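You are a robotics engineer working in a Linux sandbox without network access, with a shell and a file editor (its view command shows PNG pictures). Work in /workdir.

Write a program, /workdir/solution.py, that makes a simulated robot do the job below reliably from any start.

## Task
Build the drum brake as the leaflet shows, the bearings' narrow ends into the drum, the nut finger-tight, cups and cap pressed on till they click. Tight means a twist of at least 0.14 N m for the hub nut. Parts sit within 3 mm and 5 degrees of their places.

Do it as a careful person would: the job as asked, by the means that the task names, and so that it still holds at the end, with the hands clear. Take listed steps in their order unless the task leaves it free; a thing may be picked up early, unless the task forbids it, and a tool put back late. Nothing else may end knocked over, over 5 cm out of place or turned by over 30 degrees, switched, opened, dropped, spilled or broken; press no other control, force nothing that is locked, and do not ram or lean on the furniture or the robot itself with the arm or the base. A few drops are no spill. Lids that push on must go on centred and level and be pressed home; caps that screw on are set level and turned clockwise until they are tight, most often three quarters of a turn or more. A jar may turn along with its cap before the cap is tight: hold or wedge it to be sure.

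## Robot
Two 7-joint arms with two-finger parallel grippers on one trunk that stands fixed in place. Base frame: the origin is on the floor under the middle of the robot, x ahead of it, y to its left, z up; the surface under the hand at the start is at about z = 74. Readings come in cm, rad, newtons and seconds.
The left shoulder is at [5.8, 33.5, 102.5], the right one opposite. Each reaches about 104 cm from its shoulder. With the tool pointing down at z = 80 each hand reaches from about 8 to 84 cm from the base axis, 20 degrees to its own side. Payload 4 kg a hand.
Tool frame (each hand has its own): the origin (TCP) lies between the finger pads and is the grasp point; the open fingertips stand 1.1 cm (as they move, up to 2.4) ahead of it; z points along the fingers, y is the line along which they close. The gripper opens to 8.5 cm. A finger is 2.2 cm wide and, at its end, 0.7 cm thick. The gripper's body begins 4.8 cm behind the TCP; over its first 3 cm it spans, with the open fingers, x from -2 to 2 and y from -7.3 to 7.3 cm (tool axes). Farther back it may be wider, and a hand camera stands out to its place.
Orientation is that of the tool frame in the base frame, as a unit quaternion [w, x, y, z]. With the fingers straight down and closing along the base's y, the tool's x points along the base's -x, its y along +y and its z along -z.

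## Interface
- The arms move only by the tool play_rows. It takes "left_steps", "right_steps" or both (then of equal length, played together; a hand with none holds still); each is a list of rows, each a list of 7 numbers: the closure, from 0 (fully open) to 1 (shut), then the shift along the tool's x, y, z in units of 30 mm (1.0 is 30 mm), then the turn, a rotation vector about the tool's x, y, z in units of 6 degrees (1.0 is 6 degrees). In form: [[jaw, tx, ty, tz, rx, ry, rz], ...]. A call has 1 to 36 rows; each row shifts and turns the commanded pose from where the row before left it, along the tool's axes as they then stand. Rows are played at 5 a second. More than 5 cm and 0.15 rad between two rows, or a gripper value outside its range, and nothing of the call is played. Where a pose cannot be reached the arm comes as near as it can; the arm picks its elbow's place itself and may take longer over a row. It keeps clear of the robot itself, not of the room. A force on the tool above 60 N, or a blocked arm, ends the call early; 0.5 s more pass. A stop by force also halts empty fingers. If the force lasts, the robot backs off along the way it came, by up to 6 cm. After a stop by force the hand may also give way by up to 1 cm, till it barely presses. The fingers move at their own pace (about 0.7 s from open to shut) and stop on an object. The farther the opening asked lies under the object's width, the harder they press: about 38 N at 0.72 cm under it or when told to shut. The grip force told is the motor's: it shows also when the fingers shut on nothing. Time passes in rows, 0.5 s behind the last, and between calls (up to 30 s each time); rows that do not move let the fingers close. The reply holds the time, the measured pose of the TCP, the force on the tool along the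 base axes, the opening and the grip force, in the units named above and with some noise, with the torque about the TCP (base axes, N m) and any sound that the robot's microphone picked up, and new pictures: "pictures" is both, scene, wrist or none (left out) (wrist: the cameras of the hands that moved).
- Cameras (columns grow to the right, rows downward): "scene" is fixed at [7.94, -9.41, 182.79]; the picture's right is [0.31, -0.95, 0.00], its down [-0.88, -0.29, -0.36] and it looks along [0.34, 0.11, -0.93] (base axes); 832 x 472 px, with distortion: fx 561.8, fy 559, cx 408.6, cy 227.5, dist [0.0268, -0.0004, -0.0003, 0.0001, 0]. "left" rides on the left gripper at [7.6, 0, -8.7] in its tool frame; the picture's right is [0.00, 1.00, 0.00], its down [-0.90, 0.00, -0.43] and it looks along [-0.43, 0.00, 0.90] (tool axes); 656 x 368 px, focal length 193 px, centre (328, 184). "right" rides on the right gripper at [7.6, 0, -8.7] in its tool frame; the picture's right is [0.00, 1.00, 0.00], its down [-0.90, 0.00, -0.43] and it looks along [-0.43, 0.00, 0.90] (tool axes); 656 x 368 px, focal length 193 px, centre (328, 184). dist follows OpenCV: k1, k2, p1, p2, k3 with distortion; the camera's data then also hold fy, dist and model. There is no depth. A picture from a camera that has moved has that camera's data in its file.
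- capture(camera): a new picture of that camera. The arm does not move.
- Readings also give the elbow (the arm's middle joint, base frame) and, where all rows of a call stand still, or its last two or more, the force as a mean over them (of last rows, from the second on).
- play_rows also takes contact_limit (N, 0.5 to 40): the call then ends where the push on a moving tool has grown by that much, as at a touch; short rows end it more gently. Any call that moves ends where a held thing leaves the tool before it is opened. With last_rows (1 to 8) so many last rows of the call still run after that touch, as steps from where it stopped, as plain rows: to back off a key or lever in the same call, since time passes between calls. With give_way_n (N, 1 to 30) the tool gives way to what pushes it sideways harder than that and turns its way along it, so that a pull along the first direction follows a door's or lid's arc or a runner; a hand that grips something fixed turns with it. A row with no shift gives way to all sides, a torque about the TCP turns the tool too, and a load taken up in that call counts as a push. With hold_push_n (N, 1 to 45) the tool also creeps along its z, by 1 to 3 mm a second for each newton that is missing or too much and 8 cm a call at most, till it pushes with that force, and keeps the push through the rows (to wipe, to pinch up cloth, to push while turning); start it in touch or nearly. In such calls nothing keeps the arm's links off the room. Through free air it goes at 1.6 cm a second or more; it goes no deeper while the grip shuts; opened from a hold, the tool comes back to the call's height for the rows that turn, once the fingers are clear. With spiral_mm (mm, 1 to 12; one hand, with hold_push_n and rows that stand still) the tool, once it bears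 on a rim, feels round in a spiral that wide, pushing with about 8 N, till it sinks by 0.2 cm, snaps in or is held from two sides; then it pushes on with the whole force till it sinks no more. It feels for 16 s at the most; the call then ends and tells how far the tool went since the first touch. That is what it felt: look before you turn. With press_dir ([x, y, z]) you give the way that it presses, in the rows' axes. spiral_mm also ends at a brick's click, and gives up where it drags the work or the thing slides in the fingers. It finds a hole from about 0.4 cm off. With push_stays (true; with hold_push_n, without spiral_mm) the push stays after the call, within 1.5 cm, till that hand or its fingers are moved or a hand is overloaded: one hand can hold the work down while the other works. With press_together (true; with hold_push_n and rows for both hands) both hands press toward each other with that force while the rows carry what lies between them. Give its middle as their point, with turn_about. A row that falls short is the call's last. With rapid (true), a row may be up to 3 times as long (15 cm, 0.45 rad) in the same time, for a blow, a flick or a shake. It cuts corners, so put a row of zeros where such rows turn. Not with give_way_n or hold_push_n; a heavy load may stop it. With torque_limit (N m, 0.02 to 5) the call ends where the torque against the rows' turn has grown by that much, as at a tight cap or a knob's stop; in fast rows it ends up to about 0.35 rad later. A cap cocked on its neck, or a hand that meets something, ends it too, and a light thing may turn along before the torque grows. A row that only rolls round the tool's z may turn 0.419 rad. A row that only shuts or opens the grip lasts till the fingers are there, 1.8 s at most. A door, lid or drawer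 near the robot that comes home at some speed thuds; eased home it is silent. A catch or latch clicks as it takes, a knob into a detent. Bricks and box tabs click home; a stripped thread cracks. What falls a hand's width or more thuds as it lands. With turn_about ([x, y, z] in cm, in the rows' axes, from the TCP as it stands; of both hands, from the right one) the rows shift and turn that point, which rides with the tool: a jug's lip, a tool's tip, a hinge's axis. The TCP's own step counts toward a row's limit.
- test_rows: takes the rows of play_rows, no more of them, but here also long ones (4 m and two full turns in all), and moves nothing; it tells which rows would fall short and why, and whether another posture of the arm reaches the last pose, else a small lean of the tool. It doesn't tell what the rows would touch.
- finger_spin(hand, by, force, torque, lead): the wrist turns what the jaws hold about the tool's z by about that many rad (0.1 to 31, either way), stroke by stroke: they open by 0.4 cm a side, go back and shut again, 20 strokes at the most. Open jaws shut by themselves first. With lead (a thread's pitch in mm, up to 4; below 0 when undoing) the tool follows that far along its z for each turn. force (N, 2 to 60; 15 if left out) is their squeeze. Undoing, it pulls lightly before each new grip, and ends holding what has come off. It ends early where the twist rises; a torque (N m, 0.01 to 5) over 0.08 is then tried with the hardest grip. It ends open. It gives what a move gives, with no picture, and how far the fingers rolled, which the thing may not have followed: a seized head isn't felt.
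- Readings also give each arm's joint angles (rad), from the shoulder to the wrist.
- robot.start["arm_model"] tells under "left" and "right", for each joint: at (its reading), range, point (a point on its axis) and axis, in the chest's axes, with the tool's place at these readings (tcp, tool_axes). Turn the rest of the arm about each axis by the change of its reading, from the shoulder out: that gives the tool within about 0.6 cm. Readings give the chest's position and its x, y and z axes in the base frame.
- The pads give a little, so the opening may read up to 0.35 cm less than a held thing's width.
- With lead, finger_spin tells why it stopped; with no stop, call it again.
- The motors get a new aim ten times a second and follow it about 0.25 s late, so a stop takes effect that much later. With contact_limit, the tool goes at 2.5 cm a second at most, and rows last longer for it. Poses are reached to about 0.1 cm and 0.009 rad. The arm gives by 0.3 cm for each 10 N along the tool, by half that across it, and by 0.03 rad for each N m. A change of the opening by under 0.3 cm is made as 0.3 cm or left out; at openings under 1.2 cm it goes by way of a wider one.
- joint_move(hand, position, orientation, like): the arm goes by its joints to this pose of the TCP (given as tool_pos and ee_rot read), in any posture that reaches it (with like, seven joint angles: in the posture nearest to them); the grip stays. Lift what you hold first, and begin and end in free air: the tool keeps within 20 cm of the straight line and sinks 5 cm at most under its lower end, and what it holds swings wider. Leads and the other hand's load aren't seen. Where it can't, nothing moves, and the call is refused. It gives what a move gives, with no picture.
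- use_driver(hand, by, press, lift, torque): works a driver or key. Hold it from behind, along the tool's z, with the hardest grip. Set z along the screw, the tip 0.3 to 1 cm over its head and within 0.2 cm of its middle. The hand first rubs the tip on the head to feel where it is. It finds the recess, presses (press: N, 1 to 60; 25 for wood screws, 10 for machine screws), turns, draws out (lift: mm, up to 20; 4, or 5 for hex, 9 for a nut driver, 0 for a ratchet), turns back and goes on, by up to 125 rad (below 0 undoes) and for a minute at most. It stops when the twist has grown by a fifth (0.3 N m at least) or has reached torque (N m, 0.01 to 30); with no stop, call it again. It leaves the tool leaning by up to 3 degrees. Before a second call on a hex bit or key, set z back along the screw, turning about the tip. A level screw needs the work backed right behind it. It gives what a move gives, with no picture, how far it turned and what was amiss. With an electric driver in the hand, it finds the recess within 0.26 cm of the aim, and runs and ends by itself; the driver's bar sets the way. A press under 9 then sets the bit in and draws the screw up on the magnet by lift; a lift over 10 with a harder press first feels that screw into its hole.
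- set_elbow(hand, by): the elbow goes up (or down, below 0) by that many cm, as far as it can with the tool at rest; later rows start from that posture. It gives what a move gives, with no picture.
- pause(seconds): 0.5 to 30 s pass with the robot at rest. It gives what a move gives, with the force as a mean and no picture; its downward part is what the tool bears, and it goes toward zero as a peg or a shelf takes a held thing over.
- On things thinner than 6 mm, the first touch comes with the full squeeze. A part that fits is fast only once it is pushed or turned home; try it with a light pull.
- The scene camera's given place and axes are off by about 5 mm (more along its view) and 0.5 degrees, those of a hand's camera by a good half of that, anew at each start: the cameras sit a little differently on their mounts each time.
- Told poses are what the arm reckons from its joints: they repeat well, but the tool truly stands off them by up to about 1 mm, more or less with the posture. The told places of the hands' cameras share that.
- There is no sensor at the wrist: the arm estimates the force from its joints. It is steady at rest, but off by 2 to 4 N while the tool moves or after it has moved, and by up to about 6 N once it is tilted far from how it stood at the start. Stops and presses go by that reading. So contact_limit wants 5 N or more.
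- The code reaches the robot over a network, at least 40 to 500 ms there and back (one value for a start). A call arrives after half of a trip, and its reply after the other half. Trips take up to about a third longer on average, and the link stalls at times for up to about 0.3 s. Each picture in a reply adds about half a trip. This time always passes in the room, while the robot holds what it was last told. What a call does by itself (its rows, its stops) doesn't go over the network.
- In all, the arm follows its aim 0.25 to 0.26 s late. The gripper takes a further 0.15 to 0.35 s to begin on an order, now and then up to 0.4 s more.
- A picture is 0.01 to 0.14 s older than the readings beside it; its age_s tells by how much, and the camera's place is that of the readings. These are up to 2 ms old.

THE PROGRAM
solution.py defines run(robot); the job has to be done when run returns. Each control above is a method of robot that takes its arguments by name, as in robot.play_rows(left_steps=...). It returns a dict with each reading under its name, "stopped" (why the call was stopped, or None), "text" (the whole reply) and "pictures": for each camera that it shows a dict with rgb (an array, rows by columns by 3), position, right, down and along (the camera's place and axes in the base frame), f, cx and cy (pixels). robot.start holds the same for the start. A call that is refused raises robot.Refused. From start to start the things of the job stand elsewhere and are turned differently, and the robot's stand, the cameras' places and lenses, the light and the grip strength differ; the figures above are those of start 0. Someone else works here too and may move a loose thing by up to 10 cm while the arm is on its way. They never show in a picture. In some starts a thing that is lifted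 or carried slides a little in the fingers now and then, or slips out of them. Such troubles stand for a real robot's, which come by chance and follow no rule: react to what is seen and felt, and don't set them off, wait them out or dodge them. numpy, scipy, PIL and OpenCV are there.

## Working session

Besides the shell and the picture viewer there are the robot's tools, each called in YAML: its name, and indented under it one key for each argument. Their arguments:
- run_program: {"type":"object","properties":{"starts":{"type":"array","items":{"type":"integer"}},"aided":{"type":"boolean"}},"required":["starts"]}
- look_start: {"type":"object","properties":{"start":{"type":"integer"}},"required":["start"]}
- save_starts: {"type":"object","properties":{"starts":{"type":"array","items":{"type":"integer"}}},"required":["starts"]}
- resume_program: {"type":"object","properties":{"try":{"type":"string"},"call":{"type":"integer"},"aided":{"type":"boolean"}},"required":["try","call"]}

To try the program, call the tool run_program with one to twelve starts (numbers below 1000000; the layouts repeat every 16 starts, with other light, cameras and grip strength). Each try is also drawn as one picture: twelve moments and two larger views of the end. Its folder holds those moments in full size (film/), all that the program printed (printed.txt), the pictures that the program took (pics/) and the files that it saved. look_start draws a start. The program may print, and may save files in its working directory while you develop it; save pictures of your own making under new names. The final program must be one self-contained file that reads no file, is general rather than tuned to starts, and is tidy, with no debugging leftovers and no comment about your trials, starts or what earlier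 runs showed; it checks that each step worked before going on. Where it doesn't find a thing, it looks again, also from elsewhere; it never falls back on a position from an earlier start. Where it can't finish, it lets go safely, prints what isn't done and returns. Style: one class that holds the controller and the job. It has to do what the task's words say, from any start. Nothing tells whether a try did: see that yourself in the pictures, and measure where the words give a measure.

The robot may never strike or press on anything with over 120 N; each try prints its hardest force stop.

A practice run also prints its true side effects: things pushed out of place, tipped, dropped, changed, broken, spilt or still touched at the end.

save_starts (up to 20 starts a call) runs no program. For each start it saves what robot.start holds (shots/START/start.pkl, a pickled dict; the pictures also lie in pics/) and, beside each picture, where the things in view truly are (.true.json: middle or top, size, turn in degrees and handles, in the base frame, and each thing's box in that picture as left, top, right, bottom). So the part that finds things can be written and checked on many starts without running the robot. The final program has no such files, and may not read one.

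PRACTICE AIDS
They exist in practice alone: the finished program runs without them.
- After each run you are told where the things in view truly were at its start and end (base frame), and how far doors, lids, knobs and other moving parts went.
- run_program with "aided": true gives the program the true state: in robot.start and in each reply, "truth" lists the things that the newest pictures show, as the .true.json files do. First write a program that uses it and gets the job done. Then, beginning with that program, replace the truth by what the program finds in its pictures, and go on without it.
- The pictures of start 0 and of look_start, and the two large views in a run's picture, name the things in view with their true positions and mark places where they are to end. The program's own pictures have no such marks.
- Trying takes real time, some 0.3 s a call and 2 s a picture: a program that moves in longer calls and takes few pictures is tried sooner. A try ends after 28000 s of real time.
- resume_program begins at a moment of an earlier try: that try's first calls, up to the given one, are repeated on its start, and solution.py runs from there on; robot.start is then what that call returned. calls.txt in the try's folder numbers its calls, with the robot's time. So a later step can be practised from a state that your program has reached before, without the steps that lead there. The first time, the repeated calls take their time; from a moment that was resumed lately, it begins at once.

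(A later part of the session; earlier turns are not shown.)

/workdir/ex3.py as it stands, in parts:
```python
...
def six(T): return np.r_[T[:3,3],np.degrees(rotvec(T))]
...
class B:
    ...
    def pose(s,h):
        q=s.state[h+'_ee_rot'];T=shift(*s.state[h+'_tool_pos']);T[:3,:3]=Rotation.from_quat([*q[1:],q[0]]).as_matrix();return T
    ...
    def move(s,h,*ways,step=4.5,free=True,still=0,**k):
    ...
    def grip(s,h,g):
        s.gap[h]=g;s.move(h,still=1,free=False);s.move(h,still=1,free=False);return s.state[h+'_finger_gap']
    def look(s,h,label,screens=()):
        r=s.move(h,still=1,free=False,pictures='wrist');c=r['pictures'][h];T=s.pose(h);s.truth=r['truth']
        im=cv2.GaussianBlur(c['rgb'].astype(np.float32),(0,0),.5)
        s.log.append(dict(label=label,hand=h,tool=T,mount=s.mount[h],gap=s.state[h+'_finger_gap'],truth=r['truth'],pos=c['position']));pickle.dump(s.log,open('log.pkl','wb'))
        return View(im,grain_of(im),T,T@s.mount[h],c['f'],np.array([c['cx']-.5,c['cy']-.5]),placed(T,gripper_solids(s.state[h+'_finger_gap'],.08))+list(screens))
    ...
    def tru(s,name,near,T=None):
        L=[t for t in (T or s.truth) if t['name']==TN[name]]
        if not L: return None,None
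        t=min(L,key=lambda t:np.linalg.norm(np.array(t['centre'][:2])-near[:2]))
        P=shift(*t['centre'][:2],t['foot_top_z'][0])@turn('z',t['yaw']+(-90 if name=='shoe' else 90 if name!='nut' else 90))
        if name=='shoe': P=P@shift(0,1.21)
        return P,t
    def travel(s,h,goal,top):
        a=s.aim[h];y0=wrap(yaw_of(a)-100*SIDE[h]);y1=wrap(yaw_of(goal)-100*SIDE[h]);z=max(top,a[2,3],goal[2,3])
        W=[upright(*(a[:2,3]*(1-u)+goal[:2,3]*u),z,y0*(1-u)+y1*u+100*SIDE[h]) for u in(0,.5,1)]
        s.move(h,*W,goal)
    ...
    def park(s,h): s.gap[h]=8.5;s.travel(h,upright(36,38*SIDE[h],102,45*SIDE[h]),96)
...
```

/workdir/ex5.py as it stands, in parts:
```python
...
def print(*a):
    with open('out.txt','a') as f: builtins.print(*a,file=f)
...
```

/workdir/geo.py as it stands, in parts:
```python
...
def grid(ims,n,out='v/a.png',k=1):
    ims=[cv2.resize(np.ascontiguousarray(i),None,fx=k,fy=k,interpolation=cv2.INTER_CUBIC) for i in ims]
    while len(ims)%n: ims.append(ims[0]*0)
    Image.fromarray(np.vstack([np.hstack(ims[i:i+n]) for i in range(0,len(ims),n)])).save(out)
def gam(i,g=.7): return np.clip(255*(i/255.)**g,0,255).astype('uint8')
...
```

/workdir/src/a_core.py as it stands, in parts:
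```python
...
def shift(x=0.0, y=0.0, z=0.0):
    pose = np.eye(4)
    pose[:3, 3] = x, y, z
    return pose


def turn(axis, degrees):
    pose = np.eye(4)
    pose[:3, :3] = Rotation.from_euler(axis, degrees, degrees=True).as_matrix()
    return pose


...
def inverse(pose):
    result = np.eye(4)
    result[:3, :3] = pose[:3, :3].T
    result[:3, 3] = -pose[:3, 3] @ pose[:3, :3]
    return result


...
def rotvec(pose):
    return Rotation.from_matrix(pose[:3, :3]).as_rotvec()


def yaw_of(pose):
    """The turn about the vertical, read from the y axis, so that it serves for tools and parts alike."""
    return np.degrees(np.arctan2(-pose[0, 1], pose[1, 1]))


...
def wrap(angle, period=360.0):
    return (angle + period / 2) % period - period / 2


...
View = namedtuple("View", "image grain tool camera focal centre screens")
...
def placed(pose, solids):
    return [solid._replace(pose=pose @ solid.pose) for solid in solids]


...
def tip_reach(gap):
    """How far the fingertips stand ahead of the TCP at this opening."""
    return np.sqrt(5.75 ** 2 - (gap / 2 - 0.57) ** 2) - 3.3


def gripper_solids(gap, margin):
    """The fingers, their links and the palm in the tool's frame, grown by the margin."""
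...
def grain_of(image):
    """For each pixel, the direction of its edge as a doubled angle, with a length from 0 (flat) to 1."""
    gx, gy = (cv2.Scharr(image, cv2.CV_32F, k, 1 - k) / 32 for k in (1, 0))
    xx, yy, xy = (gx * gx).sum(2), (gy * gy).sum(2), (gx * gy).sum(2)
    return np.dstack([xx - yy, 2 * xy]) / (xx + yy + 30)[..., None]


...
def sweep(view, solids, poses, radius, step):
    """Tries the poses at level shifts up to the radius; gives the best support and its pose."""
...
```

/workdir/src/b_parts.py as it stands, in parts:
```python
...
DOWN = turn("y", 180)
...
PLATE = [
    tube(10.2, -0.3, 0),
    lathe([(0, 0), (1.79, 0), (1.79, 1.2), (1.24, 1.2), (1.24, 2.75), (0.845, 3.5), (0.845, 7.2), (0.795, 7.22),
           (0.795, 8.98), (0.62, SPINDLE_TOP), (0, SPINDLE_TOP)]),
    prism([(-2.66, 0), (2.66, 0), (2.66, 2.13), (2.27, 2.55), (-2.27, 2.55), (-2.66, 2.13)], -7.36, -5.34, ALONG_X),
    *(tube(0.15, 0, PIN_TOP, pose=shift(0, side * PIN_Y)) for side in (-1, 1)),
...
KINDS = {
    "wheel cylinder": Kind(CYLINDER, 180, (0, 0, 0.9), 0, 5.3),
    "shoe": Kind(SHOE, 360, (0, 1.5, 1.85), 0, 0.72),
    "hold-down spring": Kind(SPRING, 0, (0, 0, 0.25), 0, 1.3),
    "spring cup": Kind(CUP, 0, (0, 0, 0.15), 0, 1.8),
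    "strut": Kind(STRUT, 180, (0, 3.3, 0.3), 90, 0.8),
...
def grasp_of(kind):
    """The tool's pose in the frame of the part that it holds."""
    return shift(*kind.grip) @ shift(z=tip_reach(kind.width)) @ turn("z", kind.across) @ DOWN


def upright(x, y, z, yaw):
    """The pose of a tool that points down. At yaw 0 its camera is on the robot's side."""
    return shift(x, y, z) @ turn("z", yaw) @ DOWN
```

```bash
cd /workdir && ls runs/007_start1/pics | head -30 && python3 -c "
from geo import *
import glob
ims=[]
for d in ('007_start1','007_start4'):
    L=pickle.load(open(f'runs/{d}/log.pkl','rb'));F=sorted(f for f in glob.glob(f'runs/{d}/pics/*right.png'))
    print(len(L),len(F))
    F=F[-len(L):]
    for i in (2,7,12):
        print(L[i]['gap'],L[i]['tool'][2,3]);ims.append(gam(np.array(Image.open(F[i]).convert('RGB'))[130:368,200:460],.55))
grid(ims,3,'v/a.png',2)
"
```

```text
000_left.json
000_left.png
000_right.json
000_right.png
000_scene.json
000_scene.png
002_right.json
002_right.png
023_right.json
023_right.png
043_right.json
043_right.png
045_right.json
045_right.png
048_right.json
048_right.png
054_right.json
054_right.png
056_right.json
056_right.png
076_right.json
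076_right.png
079_right.json
079_right.png
081_right.json
081_right.png
086_right.json
086_right.png
089_right.json
089_right.png
16 17
5.59 84.0
5.59 83.96
5.59 84.01
16 17
5.61 84.06
5.61 84.06
5.61 83.54
```

View /workdir/v/a.png

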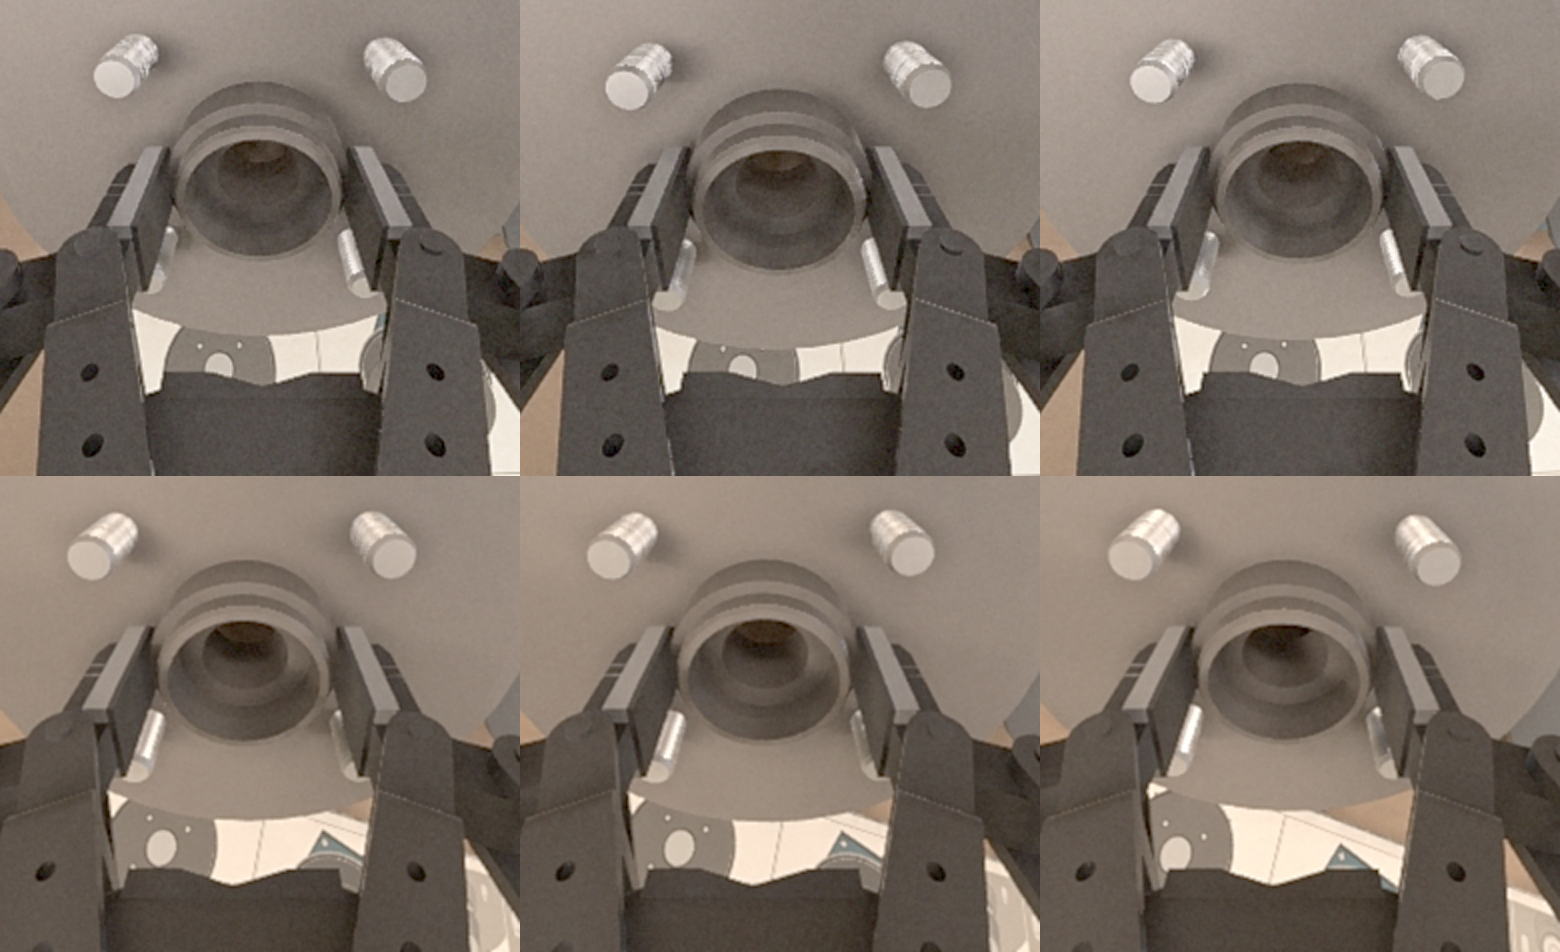

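```bash
cd /workdir && cat > ex5.py <<'EOF'
import builtins
def print(*a):
    with open('out.txt','a') as f: builtins.print(*a,file=f)
STD=STD+('stops so far',)
def run(robot):
    s=B(robot);R='right'
    P,t=s.tru('drum',np.zeros(3),s.truth0)
    def rep(n):
        s.look(R,'d');t=s.tru('drum',np.zeros(3))[1];print('  ',n,'tool',six(inverse(G)@s.pose(R)),'drum',t['centre'],t['tilt'],s.state['right_wrist_force'],s.state['right_moment'],s.state['right_finger_gap'],s.state['right_joint angles'],s.state['right_elbow'],s.state['time_s'])
    def go(dz):
        s.gap[R]=7.5
        s.travel(R,shift(z=4)@P@grasp_of(KINDS['drum']),0);s.look(R,'d');Q,t=s.tru('drum',np.zeros(3));G=shift(z=dz)@Q@grasp_of(KINDS['drum']);s.move(R,shift(z=3)@G,(G,.5),contact_limit=10);print('DRUM',s.grip(R,0),s.state['right_grip_force']);return Q,G
    P,G=go(-.1)
    for i in range(1,16):
        r=s.move(R,(shift(z=.5*i)@G,.25),free=False);rep(i)
        if i==8: print(r['text']);robot.capture(camera='scene')
        if r['stopped']: break
EOF
cat src/a_core.py src/b_parts.py ex3.py ex5.py > solution.py
```

```text
(no output)
```

run_program:
  starts: [3]
  aided: true

```text
start 3: the program ran to its end; ended at 27 s after 22 calls; force stops 0; side effects: br drum is still touched; picture: runs/008_start3/film.png
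truly, at the start (base frame, cm): wheel cylinder middle [41.4, -19.8, 75.8], turned -58.0 degrees; lined shoe middle [64.8, 21.0, 75.5], turned 83.0 degrees; hold-down spring middle [36.1, 2.7, 74.5], turned -81.0 degrees; lined shoe middle [52.6, 33.4, 75.5], turned 106.0 degrees; hold-down spring middle [31.9, -5.6, 74.5], turned -88.0 degrees; adjuster strut middle [35.0, 24.7, 74.8], turned -84.0 degrees; return spring middle [39.6, 16.0, 74.6], turned -97.0 degrees; large bearing middle [41.3, -28.5, 74.7], turned -103.0 degrees; hub drum middle [62.2, -20.5, 77.3], turned -85.0 degrees; small bearing middle [34.2, -26.5, 74.6], turned -90.0 degrees; thrust washer middle [50.7, -35.0, 75.3], turned -66.0 degrees; spring cup middle [39.3, -13.6, 74.4], turned -93.0 degrees; spring cup middle [43.9, -7.3, 74.4], turned -66.0 degrees; hub nut middle [37.2, -34.5, 74.6], turned -117.0 degrees; grease cap middle [67.8, -37.4, 75.9], turned -83.0 degrees; washer rest middle [50.7, -35.0, 74.6], turned -66.0 degrees
truly, at the end (base frame, cm): wheel cylinder middle [41.4, -19.8, 75.8], turned -58.0 degrees; lined shoe middle [64.8, 21.0, 75.5], turned 83.0 degrees; hold-down spring middle [36.1, 2.7, 74.5], turned -81.0 degrees; lined shoe middle [52.6, 33.4, 75.5], turned 106.0 degrees; hold-down spring middle [31.9, -5.6, 74.5], turned -88.0 degrees; adjuster strut middle [35.0, 24.7, 74.8], turned -84.0 degrees; return spring middle [39.6, 16.0, 74.6], turned -97.0 degrees; large bearing middle [41.3, -28.5, 74.7], turned -103.0 degrees; hub drum middle [61.3, -20.5, 77.3], turned -84.0 degrees; small bearing middle [34.2, -26.5, 74.6], turned -90.0 degrees; thrust washer middle [50.7, -35.0, 75.3], turned -66.0 degrees; spring cup middle [39.3, -13.6, 74.4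], turned -93.0 degrees; spring cup middle [43.9, -7.3, 74.4], turned -66.0 degrees; hub nut middle [37.2, -34.5, 74.6], turned -117.0 degrees; grease cap middle [67.8, -37.4, 75.9], turned -83.0 degrees; washer rest middle [50.7, -35.0, 74.6], turned -66.0 degrees
```

```bash
cd /workdir; for d in runs/008_*; do echo $d; cut -c1-260 $d/out.txt | sed 's/; the commanded.*//; s/  */ /g; s/, /,/g'; done; python3 -c "
import pickle
s=pickle.load(open('shots/3/start.pkl','rb'));print(s['arm_model']['right'])"
```

```text
runs/008_start3
DRUM 5.6 35.5
 1 tool [-0.009 -0.011 0.01 -0.114 -0.005 0.185] drum [62.2,-20.5,77.3] 0 [3.5,1.6,-7.6] [-0.35,-0.11,0.04] 5.6 [-0.07,0.949,-0.569,1.314,0.536,1.028,2.642] [39.91,-35.98,127.28] 11.8
 2 tool [ 0.073 -0.034 -0. -0.124 0.224 0.185] drum [62.2,-20.6,77.3] 0 [5.1,2.3,-15.0] [-0.35,0.1,0.06] 5.6 [-0.07,0.949,-0.569,1.314,0.534,1.033,2.642] [39.91,-35.98,127.28] 13.8
 3 tool [ 0.226 -0.061 -0.37 -0.134 0.453 0.185] drum [62.0,-20.6,77.3] 0 [-2.1,-1.2,-20.4] [-0.06,0.1,0.01] 5.6 [-0.073,0.944,-0.574,1.311,0.529,1.045,2.646] [39.81,-36.09,127.39] 15.8
 4 tool [ 0.173 -0.025 -0.64 -0.139 0.567 0.185] drum [62.0,-20.5,77.4] 0 [-0.5,0.0,-22.7] [-0.13,-0.01,0.0] 5.6 [-0.072,0.944,-0.576,1.306,0.527,1.054,2.648] [39.7,-36.09,127.5] 17.7
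 5 tool [ 0.36 0.011 -0.63 -0.159 1.025 0.185] drum [61.8,-20.5,77.4] 0 [0.8,-0.3,-23.0] [-0.09,0.08,-0.08] 5.6 [-0.072,0.944,-0.578,1.302,0.525,1.063,2.649] [39.79,-36.1,127.41] 19.7
 6 tool [ 0.526 0.066 -0.62 -0.065 1.488 0.071] drum [61.6,-20.5,77.4] 0 [0.0,-0.2,-23.7] [0.09,-0.04,-0.04] 5.6 [-0.072,0.948,-0.581,1.299,0.524,1.073,2.651] [39.8,-35.99,127.29] 21.7
 7 tool [ 0.734 0.104 -0.63 -0.09 2.061 0.071] drum [61.4,-20.5,77.4] 0 [-0.2,0.5,-23.5] [-0.15,0.11,0.03] 5.6 [-0.07,0.949,-0.583,1.295,0.522,1.084,2.653] [39.9,-35.99,127.21] 23.7
 >> stopped in row 2 (right hand): the arm was blocked
 8 tool [ 0.874 0.107 -0.61 -0.105 2.404 0.071] drum [61.3,-20.5,77.3] 0 [-3.0,-2.9,-5.9] [0.32,0.02,-0.01] 5.6 [-0.07,0.953,-0.581,1.288,0.517,1.093,2.656] [40.02,-35.99,127.11] 26.2
time_s: 25.4
left_tool_pos: [41.68,19.42,110.62]
left_ee_rot: [0.0,-0.001,1.0,0.0]
left_wrist_force: [0.4,-1.0,-0.6]
left_moment: [0.28,-0.05,0.0]
left_finger_gap: 8.52
left_grip_force: 0.1
left_joint angles: [-0.054,0.197,-0.518,1.471,0.098,1.497,2.677]
left_elbow: [13.9,34.0,143.8]
right_tool_pos: [61.31,-20.47,81.01]
right_ee_rot: [-0.021,-0.044,0.999,0.0]
right_wrist_force: [-3.4,-1.9,-5.1]
right_moment: [-0.29,-0.04,0.16]
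right_finger_gap: 5.6
right_grip_force: 36.2
right_joint angles: [-0.07,0.953,-0.581,1.288,0.517,1.093,2.658]
right_elbow: [40.02,-35.99,127.11]
right joints allow a turn about the tool's z of: [6.283,-0.698]
chest position: [0.0,-0.0,102.49]
chest axes: [[1.0,0.0,0.0],[0.0,1.0,0.0001],[0.0,-0.0001,1.0]]
stops so far: 1
stopped in row 2 (right hand): the arm was blocked
{'at': [-0.10245, 0.31748, -0.7388, 1.47707, 0.21398, 1.42942, 2.50088], 'range': [[-3.05433, 3.05433], [-2.19911, 2.19911], [-3.05433, 3.05433], [0.03491, 2.53073], [-3.05433, 3.05433], [-2.04204, 2.04204], [-3.05433, 3.05433]], 'point': [[6.0, -33.0, -12.84], [5.95, -33.53, 0.0], [12.41, -34.84, 19.99], [18.59, -35.0, 40.11], [34.77, -22.14, 37.3], [43.16, -15.86, 35.81], [43.15, -15.84, 19.07]], 'axis': [[0.0, 0.0, 1.0], [0.1023, 0.9948, 0.0], [-0.3106, 0.0319, -0.95], [-0.5607, 0.8009, 0.2103], [-0.7932, -0.5924, 0.1409], [-0.5983, 0.8012, 0.0001], [0.0, -0.0001, 1.0]], 'slides': [False, False, False, False, False, False, False], 'tcp': [43.15, -15.84, 4.86], 'tool_axes': [[-1.0, -0.0008, 0.0], [-0.0008, 1.0, 0.0001], [0.0, 0.0001, -1.0]]}
```

```bash
cd /workdir
cat > ex5.py <<'EOF'
import builtins
def print(*a):
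    with open('out.txt','a') as f: builtins.print(*a,file=f)
STD=STD+('stops so far',)
def run(robot):
    s=B(robot);R='right';s.park('left')
    P,t=s.tru('drum',np.zeros(3),s.truth0)
    def rep(n):
        s.look(R,'d');t=s.tru('drum',np.zeros(3))[1];print('  ',n,'err',six(inverse(s.aim[R])@s.pose(R)),'drum',t['centre'],t['tilt'],s.state['right_wrist_force'],s.state['right_moment'],s.state['right_finger_gap'],s.state['right_joint angles'],s.state['right_elbow'],s.state['time_s'])
    def go(dz):
        s.gap[R]=7.5
        s.travel(R,shift(z=4)@P@grasp_of(KINDS['drum']),0);s.look(R,'d');Q,t=s.tru('drum',np.zeros(3));G=shift(z=dz)@Q@grasp_of(KINDS['drum']);s.move(R,shift(z=3)@G,(G,.5),contact_limit=10);print('DRUM',s.grip(R,0),s.state['right_grip_force']);return Q,G
    P,G=go(-.1)
    r=s.move(R,(shift(z=3)@G,.75),free=False);rep('lift')
    r=s.move(R,(shift(z=20)@G,2),free=False);rep('high')
    for x,y in ((50,-10),(52,-5),(54,-2),(54,1),(54,4),(56,5),(58,6),(58,10),(56,14)):
        r=s.move(R,(upright(x,y,G[2,3]+20,yaw_of(G)),1),free=False);rep((x,y))
        if r['stopped'] or abs(s.pose(R)[2,3]-s.aim[R][2,3])>1.5: break
    s.move(R,(shift(z=20)@G,2),(shift(z=.5)@G,2),free=False);s.grip(R,7.5)
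EOF
cat src/a_core.py src/b_parts.py ex3.py ex5.py > solution.py
```

```text
(no output)
```

run_program:
  starts: [1]
  aided: true

```text
start 1: the program ran to its end; ended at 47 s after 23 calls; force stops 0; side effects: none; picture: runs/009_start1/film.png
truly, at the start (base frame, cm): wheel cylinder middle [30.6, -11.4, 75.8], turned -92.0 degrees; lined shoe middle [50.7, 18.7, 75.5], turned 121.0 degrees; hold-down spring middle [40.1, 17.2, 74.5], turned -85.0 degrees; lined shoe middle [67.6, 31.9, 75.5], turned 78.0 degrees; hold-down spring middle [42.6, 7.7, 74.5], turned -122.0 degrees; adjuster strut middle [33.5, 20.4, 74.8], turned -83.0 degrees; return spring middle [47.3, 35.6, 74.6], turned -90.0 degrees; large bearing middle [33.8, -21.2, 74.7], turned -98.0 degrees; hub drum middle [49.9, -17.3, 77.3], turned -98.0 degrees; small bearing middle [35.1, -29.4, 74.6], turned -86.0 degrees; thrust washer middle [50.2, -36.0, 75.3], turned -89.0 degrees; spring cup middle [39.0, 7.0, 74.4], turned -86.0 degrees; spring cup middle [37.3, 0.9, 74.4], turned -123.0 degrees; hub nut middle [45.0, -35.0, 74.6], turned -125.0 degrees; grease cap middle [60.7, -40.5, 75.9], turned -61.0 degrees; washer rest middle [50.2, -36.0, 74.6], turned -89.0 degrees
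truly, at the end (base frame, cm): wheel cylinder middle [30.6, -11.4, 75.8], turned -92.0 degrees; lined shoe middle [50.7, 18.7, 75.5], turned 121.0 degrees; hold-down spring middle [40.1, 17.2, 74.5], turned -85.0 degrees; lined shoe middle [67.6, 31.9, 75.5], turned 78.0 degrees; hold-down spring middle [42.6, 7.7, 74.5], turned -122.0 degrees; adjuster strut middle [33.5, 20.4, 74.8], turned -83.0 degrees; return spring middle [47.3, 35.6, 74.6], turned -90.0 degrees; large bearing middle [33.8, -21.2, 74.7], turned -98.0 degrees; hub drum middle [53.1, 0.9, 87.8], turned -91.0 degrees; small bearing middle [35.1, -29.4, 74.6], turned -86.0 degrees; thrust washer middle [50.2, -36.0, 75.3], turned -89.0 degrees; spring cup middle [39.0, 7.0, 74.4], turned -86.0 degrees; spring cup middle [37.3, 0.9, 74.4], turned -123.0 degrees; hub nut middle [45.0, -35.0, 74.6], turned -125.0 degrees; grease cap middle [60.7, -40.5, 75.9], turned -61.0 degrees; washer rest middle [50.2, -36.0, 74.6], turned -89.0 degrees
```

```bash
cd /workdir; for d in runs/009_*; do echo $d; cut -c1-260 $d/out.txt | sed 's/; the commanded.*//; s/  */ /g; s/, /,/g'; done
```

```text
runs/009_start1
DRUM 5.59 31.1
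 lift err [ 0.052 0.013 -0.02 0.024 0.343 0.261] drum [49.9,-17.3,79.7] 1 [-2.5,-0.6,-26.0] [-0.14,-0.36,-0.03] 5.59 [-0.033,0.712,-0.588,1.721,0.492,0.867,2.229] [33.2,-34.57,134.6] 16.1
 high err [-0.047 0.027 0.03 0.032 0.457 0.147] drum [50.0,-17.3,96.6] 1 [-1.4,-1.7,-25.4] [0.13,-0.37,0.0] 5.59 [-0.105,0.51,-0.712,1.452,0.332,1.309,2.365] [26.0,-35.8,139.4] 20.1
 (50,-10) err [-0.069 0.08 0.01 0.146 0.449 0.147] drum [50.1,-10.0,96.7] 1 [-1.3,-0.6,-23.4] [0.14,-0.27,0.11] 5.59 [0.08,0.581,-0.696,1.337,0.365,1.36,2.225] [28.7,-31.89,137.88] 24.5
 (52,-5) err [-0.011 0.062 0.11 0.146 0.449 0.261] drum [52.0,-5.0,96.5] 1 [-0.3,-1.3,-23.6] [0.03,-0.15,0.15] 5.59 [0.211,0.677,-0.672,1.168,0.4,1.433,2.171] [31.6,-28.22,135.51] 27.8
 (54,-2) err [-0.035 0.035 0.06 0.269 0.556 0.147] drum [54.0,-2.0,96.6] 2 [-1.0,-0.7,-25.3] [0.08,-0.15,-0.03] 5.59 [0.291,0.757,-0.651,1.005,0.424,1.508,2.168] [33.6,-25.39,133.3] 31.5
 >> stopped in row 1 (right hand): the arm was blocked
 (54,1) err [0. 0. 0. 0. 0. 0.] drum [53.3,0.7,90.5] 2 [-1.2,-1.0,-16.0] [0.24,-0.37,0.02] 5.59 [0.365,0.904,-0.627,0.918,0.422,1.543,2.15] [36.9,-21.91,128.81] 34.6
 >> stopped in row 4 (right hand): the held thing left the tool
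 (54,4) err [ 0.039 -0.051 0.664 0.228 -0.017 0.006] drum [53.1,0.9,87.8] 41 [-0.2,1.2,2.6] [-0.2,-0.14,0.2] 0.0 [0.403,0.867,-0.62,0.892,0.436,1.546,2.126] [35.6,-21.09,130.01] 38.6
```

```bash
cd /workdir
cat > lib.py <<'EOF'
import pickle,json,glob,time
from geo import grid,gam,Image
exec(open('src/a_core.py').read());exec(open('src/b_parts.py').read())
np.set_printoptions(precision=2,suppress=True,linewidth=170)
def six(T): return np.r_[T[:3,3],np.degrees(rotvec(T))]
def start_view(n,h):
    st=pickle.load(open(f'shots/{n}/start.pkl','rb'));c=st['pictures'][h]
    q=st[h+'_ee_rot'];T=shift(*st[h+'_tool_pos']);T[:3,:3]=Rotation.from_quat([*q[1:],q[0]]).as_matrix()
    C=shift(*c['position']);C[:3,:3]=Rotation.from_matrix(np.array([c['right'],c['down'],c['along']]).T).as_matrix()
    im=cv2.GaussianBlur(c['rgb'].astype(np.float32),(0,0),.5)
    return View(im,grain_of(im),T,C,c['f'],np.array([c['cx']-.5,c['cy']-.5]),placed(T,gripper_solids(8.5,.3)))
EOF
cat > t1.py <<'EOF'
from lib import *
for n in range(16):
    o=[]
    for h in('left','right'):
        v=start_view(n,h);t=time.time()
        s,P=sweep(v,PLATE[:2],[shift(54,0,79)],20,.25)
        s2,P=sweep(v,PLATE,[P@turn('z',a) for a in range(-180,180,3)],.5,.25)
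        o+=[s,s2,*P[:2,3],yaw_of(P)]
    print(n,np.array(o),round(time.time()-t,1))
EOF
python3 t1.py
cat > arm.py <<'EOF'
import numpy as np
S=np.array([5.8,-33.5,102.5])
def tau(tip,lean,sw,az=None,m=2.5):
    tip=np.array(tip,float);d=tip-S;a=np.arctan2(d[1],d[0]) if az is None else np.radians(az)
    z=np.array([np.cos(a)*np.sin(lean),np.sin(a)*np.sin(lean),-np.cos(lean)]);W=tip-33*z
    l=W-S;D=np.linalg.norm(l);l/=D;cb=(42.08**2+D*D-31.43**2)/(2*42.08*D)
    if cb>1: return np.nan,np.nan,np.nan
    up=np.array([0,0,1])-l[2]*l;up/=np.linalg.norm(up);side=np.cross(l,up)
    u=cb*l+np.sqrt(1-cb*cb)*(np.cos(sw)*up+np.sin(sw)*side);f=(W-S-42.08*u)/31.43
    M=(2.09+.4208*m)*u+(.94+.3143*m)*f+(.32+.33*m)*z
    return 9.81*M[:2]@u[:2]/np.linalg.norm(u[:2]),np.arccos(f@z),S[2]+42.08*u[2]
if __name__=='__main__':
    np.set_printoptions(precision=1,suppress=True,linewidth=170)
    for tip in((50,-17,79),(62.2,-20.5,79),(72,-20,79),(54,-2,98.4),(54,1,98.4),(54,3,94),(54,3,84.5),(60,6,94),(60,6,84.5)):
        print(tip,*[np.array([tau(tip,np.radians(l),np.radians(s))[0] for s in(0,25,50)]+[np.degrees(tau(tip,np.radians(l),.44)[1])]) for l in(0,20,35,45)])
EOF
python3 arm.py
```

```text
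0 [ 0.64  0.58 54.    3.25 -0.    0.59  0.53 54.25  2.75 -0.  ] 0.9
1 [ 0.67  0.63 53.75  3.5  -0.    0.6   0.53 53.5   3.   -0.  ] 1.0
2 [ 0.61  0.55 54.25  3.   -0.    0.58  0.49 54.    3.   -0.  ] 1.0
3 [ 0.7   0.61 54.25  3.25 -0.    0.61  0.52 54.    3.   -0.  ] 1.2
4 [ 0.6   0.54 53.75  3.   -0.    0.62  0.54 53.75  2.75 -0.  ] 1.0
5 [ 0.62  0.57 53.75  3.   -0.    0.65  0.56 54.    2.75 -0.  ] 1.2
6 [ 0.55  0.52 54.    2.75 -0.    0.62  0.55 54.    3.25 -0.  ] 1.0
7 [ 0.56  0.5  54.25  2.75 -0.    0.56  0.51 53.75  3.25 -0.  ] 0.9
8 [ 0.63  0.58 54.25  3.25 -0.    0.62  0.53 54.25  3.   -0.  ] 1.1
9 [ 0.62  0.59 54.25  3.   -0.    0.57  0.54 53.75  3.   -0.  ] 1.1
10 [ 0.7   0.62 54.    3.25 -0.    0.68  0.57 54.25  2.75 -0.  ] 1.1
11 [ 0.63  0.6  53.5   3.   -0.    0.68  0.62 54.    2.75 -0.  ] 1.2
12 [ 0.7   0.6  54.    2.75 -0.    0.57  0.48 53.75  3.25  3.  ] 1.0
13 [ 0.59  0.54 54.    3.   -0.    0.62  0.55 53.25  2.75 -0.  ] 1.0
14 [ 0.62  0.6  54.    2.75 -0.    0.58  0.54 53.5   2.75 -0.  ] 1.0
15 [ 0.62  0.59 53.5   3.25 -0.    0.5   0.46 54.25  3.25 -0.  ] 1.0
(50, -17, 79) [30.5 29.  27.2 48.4] [27.5 25.2 23.3 25.4] [26.3 24.4 22.4 36.2] [26.3 25.  23.1 58.2]
(62.2, -20.5, 79) [37.4 36.5 35.1 59.9] [34.2 32.5 30.2 29.8] [32.6 30.6 28.1 26. ] [32.1 30.3 27.7 40.6]
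(72, -20, 79) [43.7 43.4 42.8 75. ] [40.3 39.2 37.4 37.7] [38.5 36.9 34.4 21.5] [37.8 36.1 33.3 28.7]
(54, -2, 98.4) [36.1 35.4 34.4 85.6] [32.1 29.  27.2 53.8] [29.7 24.1 22.6 32.4] [28.6 22.  20.8 24.2]
(54, 1, 98.4) [37.3 36.8 36.  87.8] [33.3 30.7 28.7 54.9] [30.8 25.9 24.1 32.9] [29.7 23.9 22.2 24.1]
(54, 3, 94) [38.3 37.7 36.8 82.7] [34.4 32.2 30.2 49.5] [32.1 28.4 26.1 28.5] [31.2 27.  24.7 23.9]
(54, 3, 84.5) [38.7 38.  36.9 69.7] [35.3 33.4 31.3 37.4] [33.4 30.9 28.4 23.2] [32.7 30.3 27.7 31. ]
(60, 6, 94) [43.  43.  42.8 95.5] [39.  37.7 36.1 55.1] [36.6 34.1 31.7 31.2] [35.6 32.5 29.9 22.5]
(60, 6, 84.5) [43.2 42.9 42.4 80.6] [39.6 38.4 36.6 43.1] [37.6 35.7 33.2 23.4] [36.8 34.7 31.9 25.2]
```

```bash
cd /workdir && python3 -c "
from arm import *
for tip in((54,3,94),(54,3,84.5)):
  for az in(0,20,37):print(tip,az,[[round(float(tau(tip,np.radians(l),np.radians(s),az)[0]),1) for s in(0,25,50)] for l in(20,30,35)])
"; cat > ex5.py <<'EOF'
import builtins
def print(*a):
    with open('out.txt','a') as f: builtins.print(*a,file=f)
STD=STD+('stops so far',)
def run(robot):
    s=B(robot);R='right';s.park('left')
    P,t=s.tru('drum',np.zeros(3),s.truth0)
    def rep(n):
        s.look(R,'d');t=s.tru('drum',np.zeros(3))[1];print('  ',n,'err',six(inverse(s.aim[R])@s.pose(R)),'exp',(s.pose(R)@inverse(g)@shift(z=3.33))[:3,3],'drum',t['centre'],t['tilt'],s.state['right_wrist_force'],s.state['right_finger_gap'],s.state['right_joint angles'],s.state['right_elbow'][2],s.state['time_s'])
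    s.gap[R]=7.2
    s.travel(R,upright(*P[:2,3],86,-180),0);s.look(R,'d');P,t=s.tru('drum',np.zeros(3));P=P@turn('z',-yaw_of(P)+wrap(yaw_of(P)-15,90)+15)
    g=shift(z=4.95)@turn('z',180)@DOWN@turn('y',30)@shift(z=-tip_reach(5.6))
    G=P@g;print(G)
    s.move(R,shift(z=4)@G);rep('lean');s.move(R,(G,.5),contact_limit=10);rep('down');print('DRUM',s.grip(R,0),s.state['right_grip_force'])
    r=s.move(R,(shift(z=3)@G,.75),free=False);rep('lift')
    if s.state['right_finger_gap']<5: return
    r=s.move(R,(shift(z=16)@G,2),free=False);rep('high')
    if s.state['right_finger_gap']<5: return
    for z in(11,9,7,5,3):
        r=s.move(R,(shift(54,3,79+z)@g,1.5),free=False);rep(z)
        if r['stopped']: break
EOF
cat src/a_core.py src/b_parts.py ex3.py ex5.py > solution.py; python3 -c "
from lib import *
print(shift(z=4.95)@turn('z',180)@DOWN@turn('y',30)@shift(z=-tip_reach(5.6)))"
```

```text
(54, 3, 94) 0 [[35.2, 34.5, 33.2], [33.9, 33.4, 32.2], [33.3, 33.1, 31.9]]
(54, 3, 94) 20 [[34.6, 33.0, 31.3], [33.0, 31.1, 29.3], [32.4, 30.4, 28.6]]
(54, 3, 94) 37 [[34.4, 32.2, 30.2], [32.8, 29.5, 27.3], [32.1, 28.4, 26.1]]
(54, 3, 84.5) 0 [[35.9, 35.4, 34.0], [34.8, 34.7, 33.3], [34.3, 34.5, 33.3]]
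(54, 3, 84.5) 20 [[35.4, 34.2, 32.3], [34.1, 32.9, 30.9], [33.6, 32.5, 30.5]]
(54, 3, 84.5) 37 [[35.3, 33.4, 31.3], [33.9, 31.6, 29.2], [33.4, 31.0, 28.4]]
[[ 0.87 -0.    0.5  -1.  ]
 [-0.   -1.   -0.    0.  ]
 [ 0.5   0.   -0.87  6.68]
 [ 0.    0.    0.    1.  ]]
```

```bash
cd /workdir && sed -i "s/turn('z',180)@DOWN@turn('y',30)/turn('z',202)@DOWN@turn('y',33)/; s/wrap(yaw_of(P)-15,90)+15/wrap(yaw_of(P),90)/; s/shift(z=4.95)/shift(z=5.0)/" ex5.py && cat src/a_core.py src/b_parts.py ex3.py ex5.py > solution.py
```

```text
(no output)
```

run_program:
  starts: [1,3,4]
  aided: true

```text
start 1: the program ran to its end; ended at 24 s after 11 calls; force stops 0; side effects: none; picture: runs/010_start1/film.png
truly, at the start (base frame, cm): wheel cylinder middle [30.6, -11.4, 75.8], turned -92.0 degrees; lined shoe middle [50.7, 18.7, 75.5], turned 121.0 degrees; hold-down spring middle [40.1, 17.2, 74.5], turned -85.0 degrees; lined shoe middle [67.6, 31.9, 75.5], turned 78.0 degrees; hold-down spring middle [42.6, 7.7, 74.5], turned -122.0 degrees; adjuster strut middle [33.5, 20.4, 74.8], turned -83.0 degrees; return spring middle [47.3, 35.6, 74.6], turned -90.0 degrees; large bearing middle [33.8, -21.2, 74.7], turned -98.0 degrees; hub drum middle [49.9, -17.3, 77.3], turned -98.0 degrees; small bearing middle [35.1, -29.4, 74.6], turned -86.0 degrees; thrust washer middle [50.2, -36.0, 75.3], turned -89.0 degrees; spring cup middle [39.0, 7.0, 74.4], turned -86.0 degrees; spring cup middle [37.3, 0.9, 74.4], turned -123.0 degrees; hub nut middle [45.0, -35.0, 74.6], turned -125.0 degrees; grease cap middle [60.7, -40.5, 75.9], turned -61.0 degrees; washer rest middle [50.2, -36.0, 74.6], turned -89.0 degrees
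truly, at the end (base frame, cm): wheel cylinder middle [30.6, -11.4, 75.8], turned -92.0 degrees; lined shoe middle [50.7, 18.7, 75.5], turned 121.0 degrees; hold-down spring middle [40.1, 17.2, 74.5], turned -85.0 degrees; lined shoe middle [67.6, 31.9, 75.5], turned 78.0 degrees; hold-down spring middle [42.6, 7.7, 74.5], turned -122.0 degrees; adjuster strut middle [33.5, 20.4, 74.8], turned -83.0 degrees; return spring middle [47.3, 35.6, 74.6], turned -90.0 degrees; large bearing middle [33.8, -21.2, 74.7], turned -98.0 degrees; hub drum middle [49.5, -17.5, 77.3], turned -95.0 degrees; small bearing middle [35.1, -29.4, 74.6], turned -86.0 degrees; thrust washer middle [50.2, -36.0, 75.3], turned -89.0 degrees; spring cup middle [39.0, 7.0, 74.4], turned -86.0 degrees; spring cup middle [37.3, 0.9, 74.4], turned -123.0 degrees; hub nut middle [45.0, -35.0, 74.6], turned -125.0 degrees; grease cap middle [60.7, -40.5, 75.9], turned -61.0 degrees; washer rest middle [50.2, -36.0, 74.6], turned -89.0 degrees

start 3: the program ran to its end; ended at 22 s after 11 calls; force stops 0; side effects: none; picture: runs/010_start3/film.png
truly, at the start (base frame, cm): wheel cylinder middle [41.4, -19.8, 75.8], turned -58.0 degrees; lined shoe middle [64.8, 21.0, 75.5], turned 83.0 degrees; hold-down spring middle [36.1, 2.7, 74.5], turned -81.0 degrees; lined shoe middle [52.6, 33.4, 75.5], turned 106.0 degrees; hold-down spring middle [31.9, -5.6, 74.5], turned -88.0 degrees; adjuster strut middle [35.0, 24.7, 74.8], turned -84.0 degrees; return spring middle [39.6, 16.0, 74.6], turned -97.0 degrees; large bearing middle [41.3, -28.5, 74.7], turned -103.0 degrees; hub drum middle [62.2, -20.5, 77.3], turned -85.0 degrees; small bearing middle [34.2, -26.5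, 74.6], turned -90.0 degrees; thrust washer middle [50.7, -35.0, 75.3], turned -66.0 degrees; spring cup middle [39.3, -13.6, 74.4], turned -93.0 degrees; spring cup middle [43.9, -7.3, 74.4], turned -66.0 degrees; hub nut middle [37.2, -34.5, 74.6], turned -117.0 degrees; grease cap middle [67.8, -37.4, 75.9], turned -83.0 degrees; washer rest middle [50.7, -35.0, 74.6], turned -66.0 degrees
truly, at the end (base frame, cm): wheel cylinder middle [41.4, -19.8, 75.8], turned -58.0 degrees; lined shoe middle [64.8, 21.0, 75.5], turned 83.0 degrees; hold-down spring middle [36.1, 2.7, 74.5], turned -81.0 degrees; lined shoe middle [52.6, 33.4, 75.5], turned 106.0 degrees; hold-down spring middle [31.9, -5.6, 74.5], turned -88.0 degrees; adjuster strut middle [35.0, 24.7, 74.8], turned -84.0 degrees; return spring middle [39.6, 16.0, 74.6], turned -97.0 degrees; large bearing middle [41.3, -28.5, 74.7], turned -103.0 degrees; hub drum middle [61.8, -20.5, 77.3], turned -82.0 degrees; small bearing middle [34.2, -26.5, 74.6], turned -90.0 degrees; thrust washer middle [50.7, -35.0, 75.3], turned -66.0 degrees; spring cup middle [39.3, -13.6, 74.4], turned -93.0 degrees; spring cup middle [43.9, -7.3, 74.4], turned -66.0 degrees; hub nut middle [37.2, -34.5, 74.6], turned -117.0 degrees; grease cap middle [67.8, -37.4, 75.9], turned -83.0 degrees; washer rest middle [50.7, -35.0, 74.6], turned -66.0 degrees

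start 4: the program ran to its end; ended at 26 s after 11 calls; force stops 0; side effects: none; picture: runs/010_start4/film.png
truly, at the start (base frame, cm): wheel cylinder middle [37.1, -10.3, 75.8], turned -93.0 degrees; lined shoe middle [51.8, 18.6, 75.5], turned 102.0 degrees; hold-down spring middle [38.0, 2.5, 74.5], turned -75.0 degrees; lined shoe middle [59.5, 32.7, 75.5], turned 90.0 degrees; hold-down spring middle [41.0, 8.7, 74.5], turned -112.0 degrees; adjuster strut middle [34.0, 23.6, 74.8], turned -72.0 degrees; return spring middle [39.9, 26.2, 74.6], turned -98.0 degrees; large bearing middle [37.8, -20.2, 74.7], turned -104.0 degrees; hub drum middle [57.3, -16.7, 77.3], turned -77.0 degrees; small bearing middle [38.2, -27.7, 74.6], turned -117.0 degrees; thrust washer middle [45.8, -37.9, 75.3], turned -123.0 degrees; spring cup middle [39.1, -1.6, 74.4], turned -105.0 degrees; spring cup middle [33.0, -2.7, 74.4], turned -103.0 degrees; hub nut middle [45.7, -31.6, 74.6], turned -70.0 degrees; grease cap middle [64.2, -37.5, 75.9], turned -94.0 degrees; washer rest middle [45.8, -37.9, 74.6], turned -123.0 degrees
truly, at the end (base frame, cm): wheel cylinder middle [37.1, -10.3, 75.8], turned -93.0 degrees; lined shoe middle [51.8, 18.6, 75.5], turned 102.0 degrees; hold-down spring middle [38.0, 2.5, 74.5], turned -75.0 degrees; lined shoe middle [59.5, 32.7, 75.5], turned 90.0 degrees; hold-down spring middle [41.0, 8.7, 74.5], turned -112.0 degrees; adjuster strut middle [34.0, 23.6, 74.8], turned -72.0 degrees; return spring middle [39.9, 26.2, 74.6], turned -98.0 degrees; large bearing middle [37.8, -20.2, 74.7], turned -104.0 degrees; hub drum middle [56.7, -16.6, 77.3], turned -74.0 degrees; small bearing middle [38.2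, -27.7, 74.6], turned -117.0 degrees; thrust washer middle [45.8, -37.9, 75.3], turned -123.0 degrees; spring cup middle [39.1, -1.6, 74.4], turned -105.0 degrees; spring cup middle [33.0, -2.7, 74.4], turned -103.0 degrees; hub nut middle [45.7, -31.6, 74.6], turned -70.0 degrees; grease cap middle [64.2, -37.5, 75.9], turned -94.0 degrees; washer rest middle [45.8, -37.9, 74.6], turned -123.0 degrees
```

```bash
cd /workdir; for d in runs/010_*; do echo $d; cut -c1-260 $d/out.txt | sed -E 's/; the commanded.*//; s/([0-9]\.[0-9]{2})[0-9]+/\1/g; s/  */ /g; s/, /,/g'; done
```

```text
runs/010_start1
[[ 0.81 0.24 0.52 48.84]
 [ 0.20 -0.97 0.13 -17.56]
 [ 0.54 0. -0.83 80.67]
 [ 0. 0. 0. 1. ]]
 lean err [-0.02 -0.03 0.05 0.05 -0.00 0.05] exp [ 49.91 -17.23 81.26] drum [49.9,-17.3,77.3] 0 [-2.1,-0.1,1.9] 7.25 [0.68,0.46,0.37,2.36,0.35,-0.25,-0.51] 139.91 13.6
 off aim [ 0.29 0.03 -0.06 0.14 0.29 0.37]
 down err [-0.01 0.00 0.00 0. -0. 0. ] exp [ 50.12 -17.26 77.53] drum [49.9,-17.3,77.3] 0 [-0.4,-3.0,7.6] 7.2 [0.68,0.6,0.38,2.38,0.30,-0.40,-0.50] 137.11 17.3
DRUM 5.52 31.0
 >> stopped in row 4 (right hand): the held thing left the tool
 lift err [-0.00 -0.03 0.03 -0.06 -0.12 -0.13] exp [ 49.75 -17.19 80.11] drum [49.5,-17.5,77.3] 0 [-2.0,-1.7,2.9] 0.0 [0.70,0.50,0.38,2.36,0.31,-0.28,-0.49] 139.22 23.7
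runs/010_start3
[[ 0.74 0.45 0.48 61.22]
 [ 0.38 -0.89 0.24 -20.99]
 [ 0.54 0. -0.83 80.67]
 [ 0. 0. 0. 1. ]]
 lean err [-0.06 0.01 0.01 -0.07 0.02 0.03] exp [ 62.16 -20.52 81.29] drum [62.2,-20.5,77.3] 0 [1.0,0.1,0.6] 7.24 [-0.14,0.63,-0.35,1.97,0.09,0.01,0.28] 136.52 12.6
 off aim [ 0.27 0.08 -0.10 -0.19 0.32 0.26]
 down err [-0.00 0.00 0.00 0.10 0.02 0.03] exp [ 62.40 -20.49 77.55] drum [62.2,-20.5,77.3] 0 [1.3,0.0,5.2] 7.24 [-0.11,0.72,-0.31,1.99,0.10,-0.08,0.29] 134.19 16.0
DRUM 5.52 36.0
 >> stopped in row 4 (right hand): the held thing left the tool
 lift err [-0.00 0.00 -0.00 0.10 -0.07 0.14] exp [ 62.01 -20.51 80.14] drum [61.8,-20.5,77.3] 0 [-0.4,0.4,-0.3] 0.0 [-0.14,0.66,-0.34,1.97,0.10,0.00,0.29] 135.92 21.6
runs/010_start4
[[ 0.68 0.57 0.44 56.40]
 [ 0.48 -0.81 0.31 -17.32]
 [ 0.54 0. -0.83 80.67]
 [ 0. 0. 0. 1. ]]
 lean err [ 0.00 0.02 0.01 -0.21 -0.07 0.02] exp [ 57.34 -16.73 81.32] drum [57.3,-16.7,77.3] 0 [-0.1,0.0,-1.0] 7.24 [-0.14,0.60,-0.42,2.08,0.24,-0.02,0.22] 137.3 14.7
 off aim [ 0.24 0.12 -0.10 -0.22 0.19 -0.04]
 down err [-0.01 -0.01 0.01 0.09 -0.09 0.17] exp [ 57.49 -16.70 77.53] drum [57.3,-16.7,77.3] 0 [3.9,-1.2,1.4] 7.19 [-0.09,0.68,-0.35,2.1,0.24,-0.14,0.23] 135.1 18.9
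DRUM 5.52 30.6
 >> stopped in row 4 (right hand): the held thing left the tool
 lift err [ 0.02 -0.00 -0.01 0. 0. 0. ] exp [ 57.16 -16.67 80.14] drum [56.7,-16.6,77.3] 0 [0.2,0.4,-1.5] 0.0 [-0.13,0.62,-0.40,2.08,0.24,-0.05,0.22] 136.69 26.0
```

```bash
cd /workdir && python3 -c "
from geo import *
import glob
ims=[]
for d in ('010_start1','010_start4'):
    F=sorted(f for f in glob.glob(f'runs/{d}/pics/*right.png'))
    for f in F[-3:-1]: ims.append(gam(np.array(Image.open(f).convert('RGB'))[40:368,130:530],.6))
grid(ims,2,'v/a.png',1.8)
"
```

```text
(no output)
```

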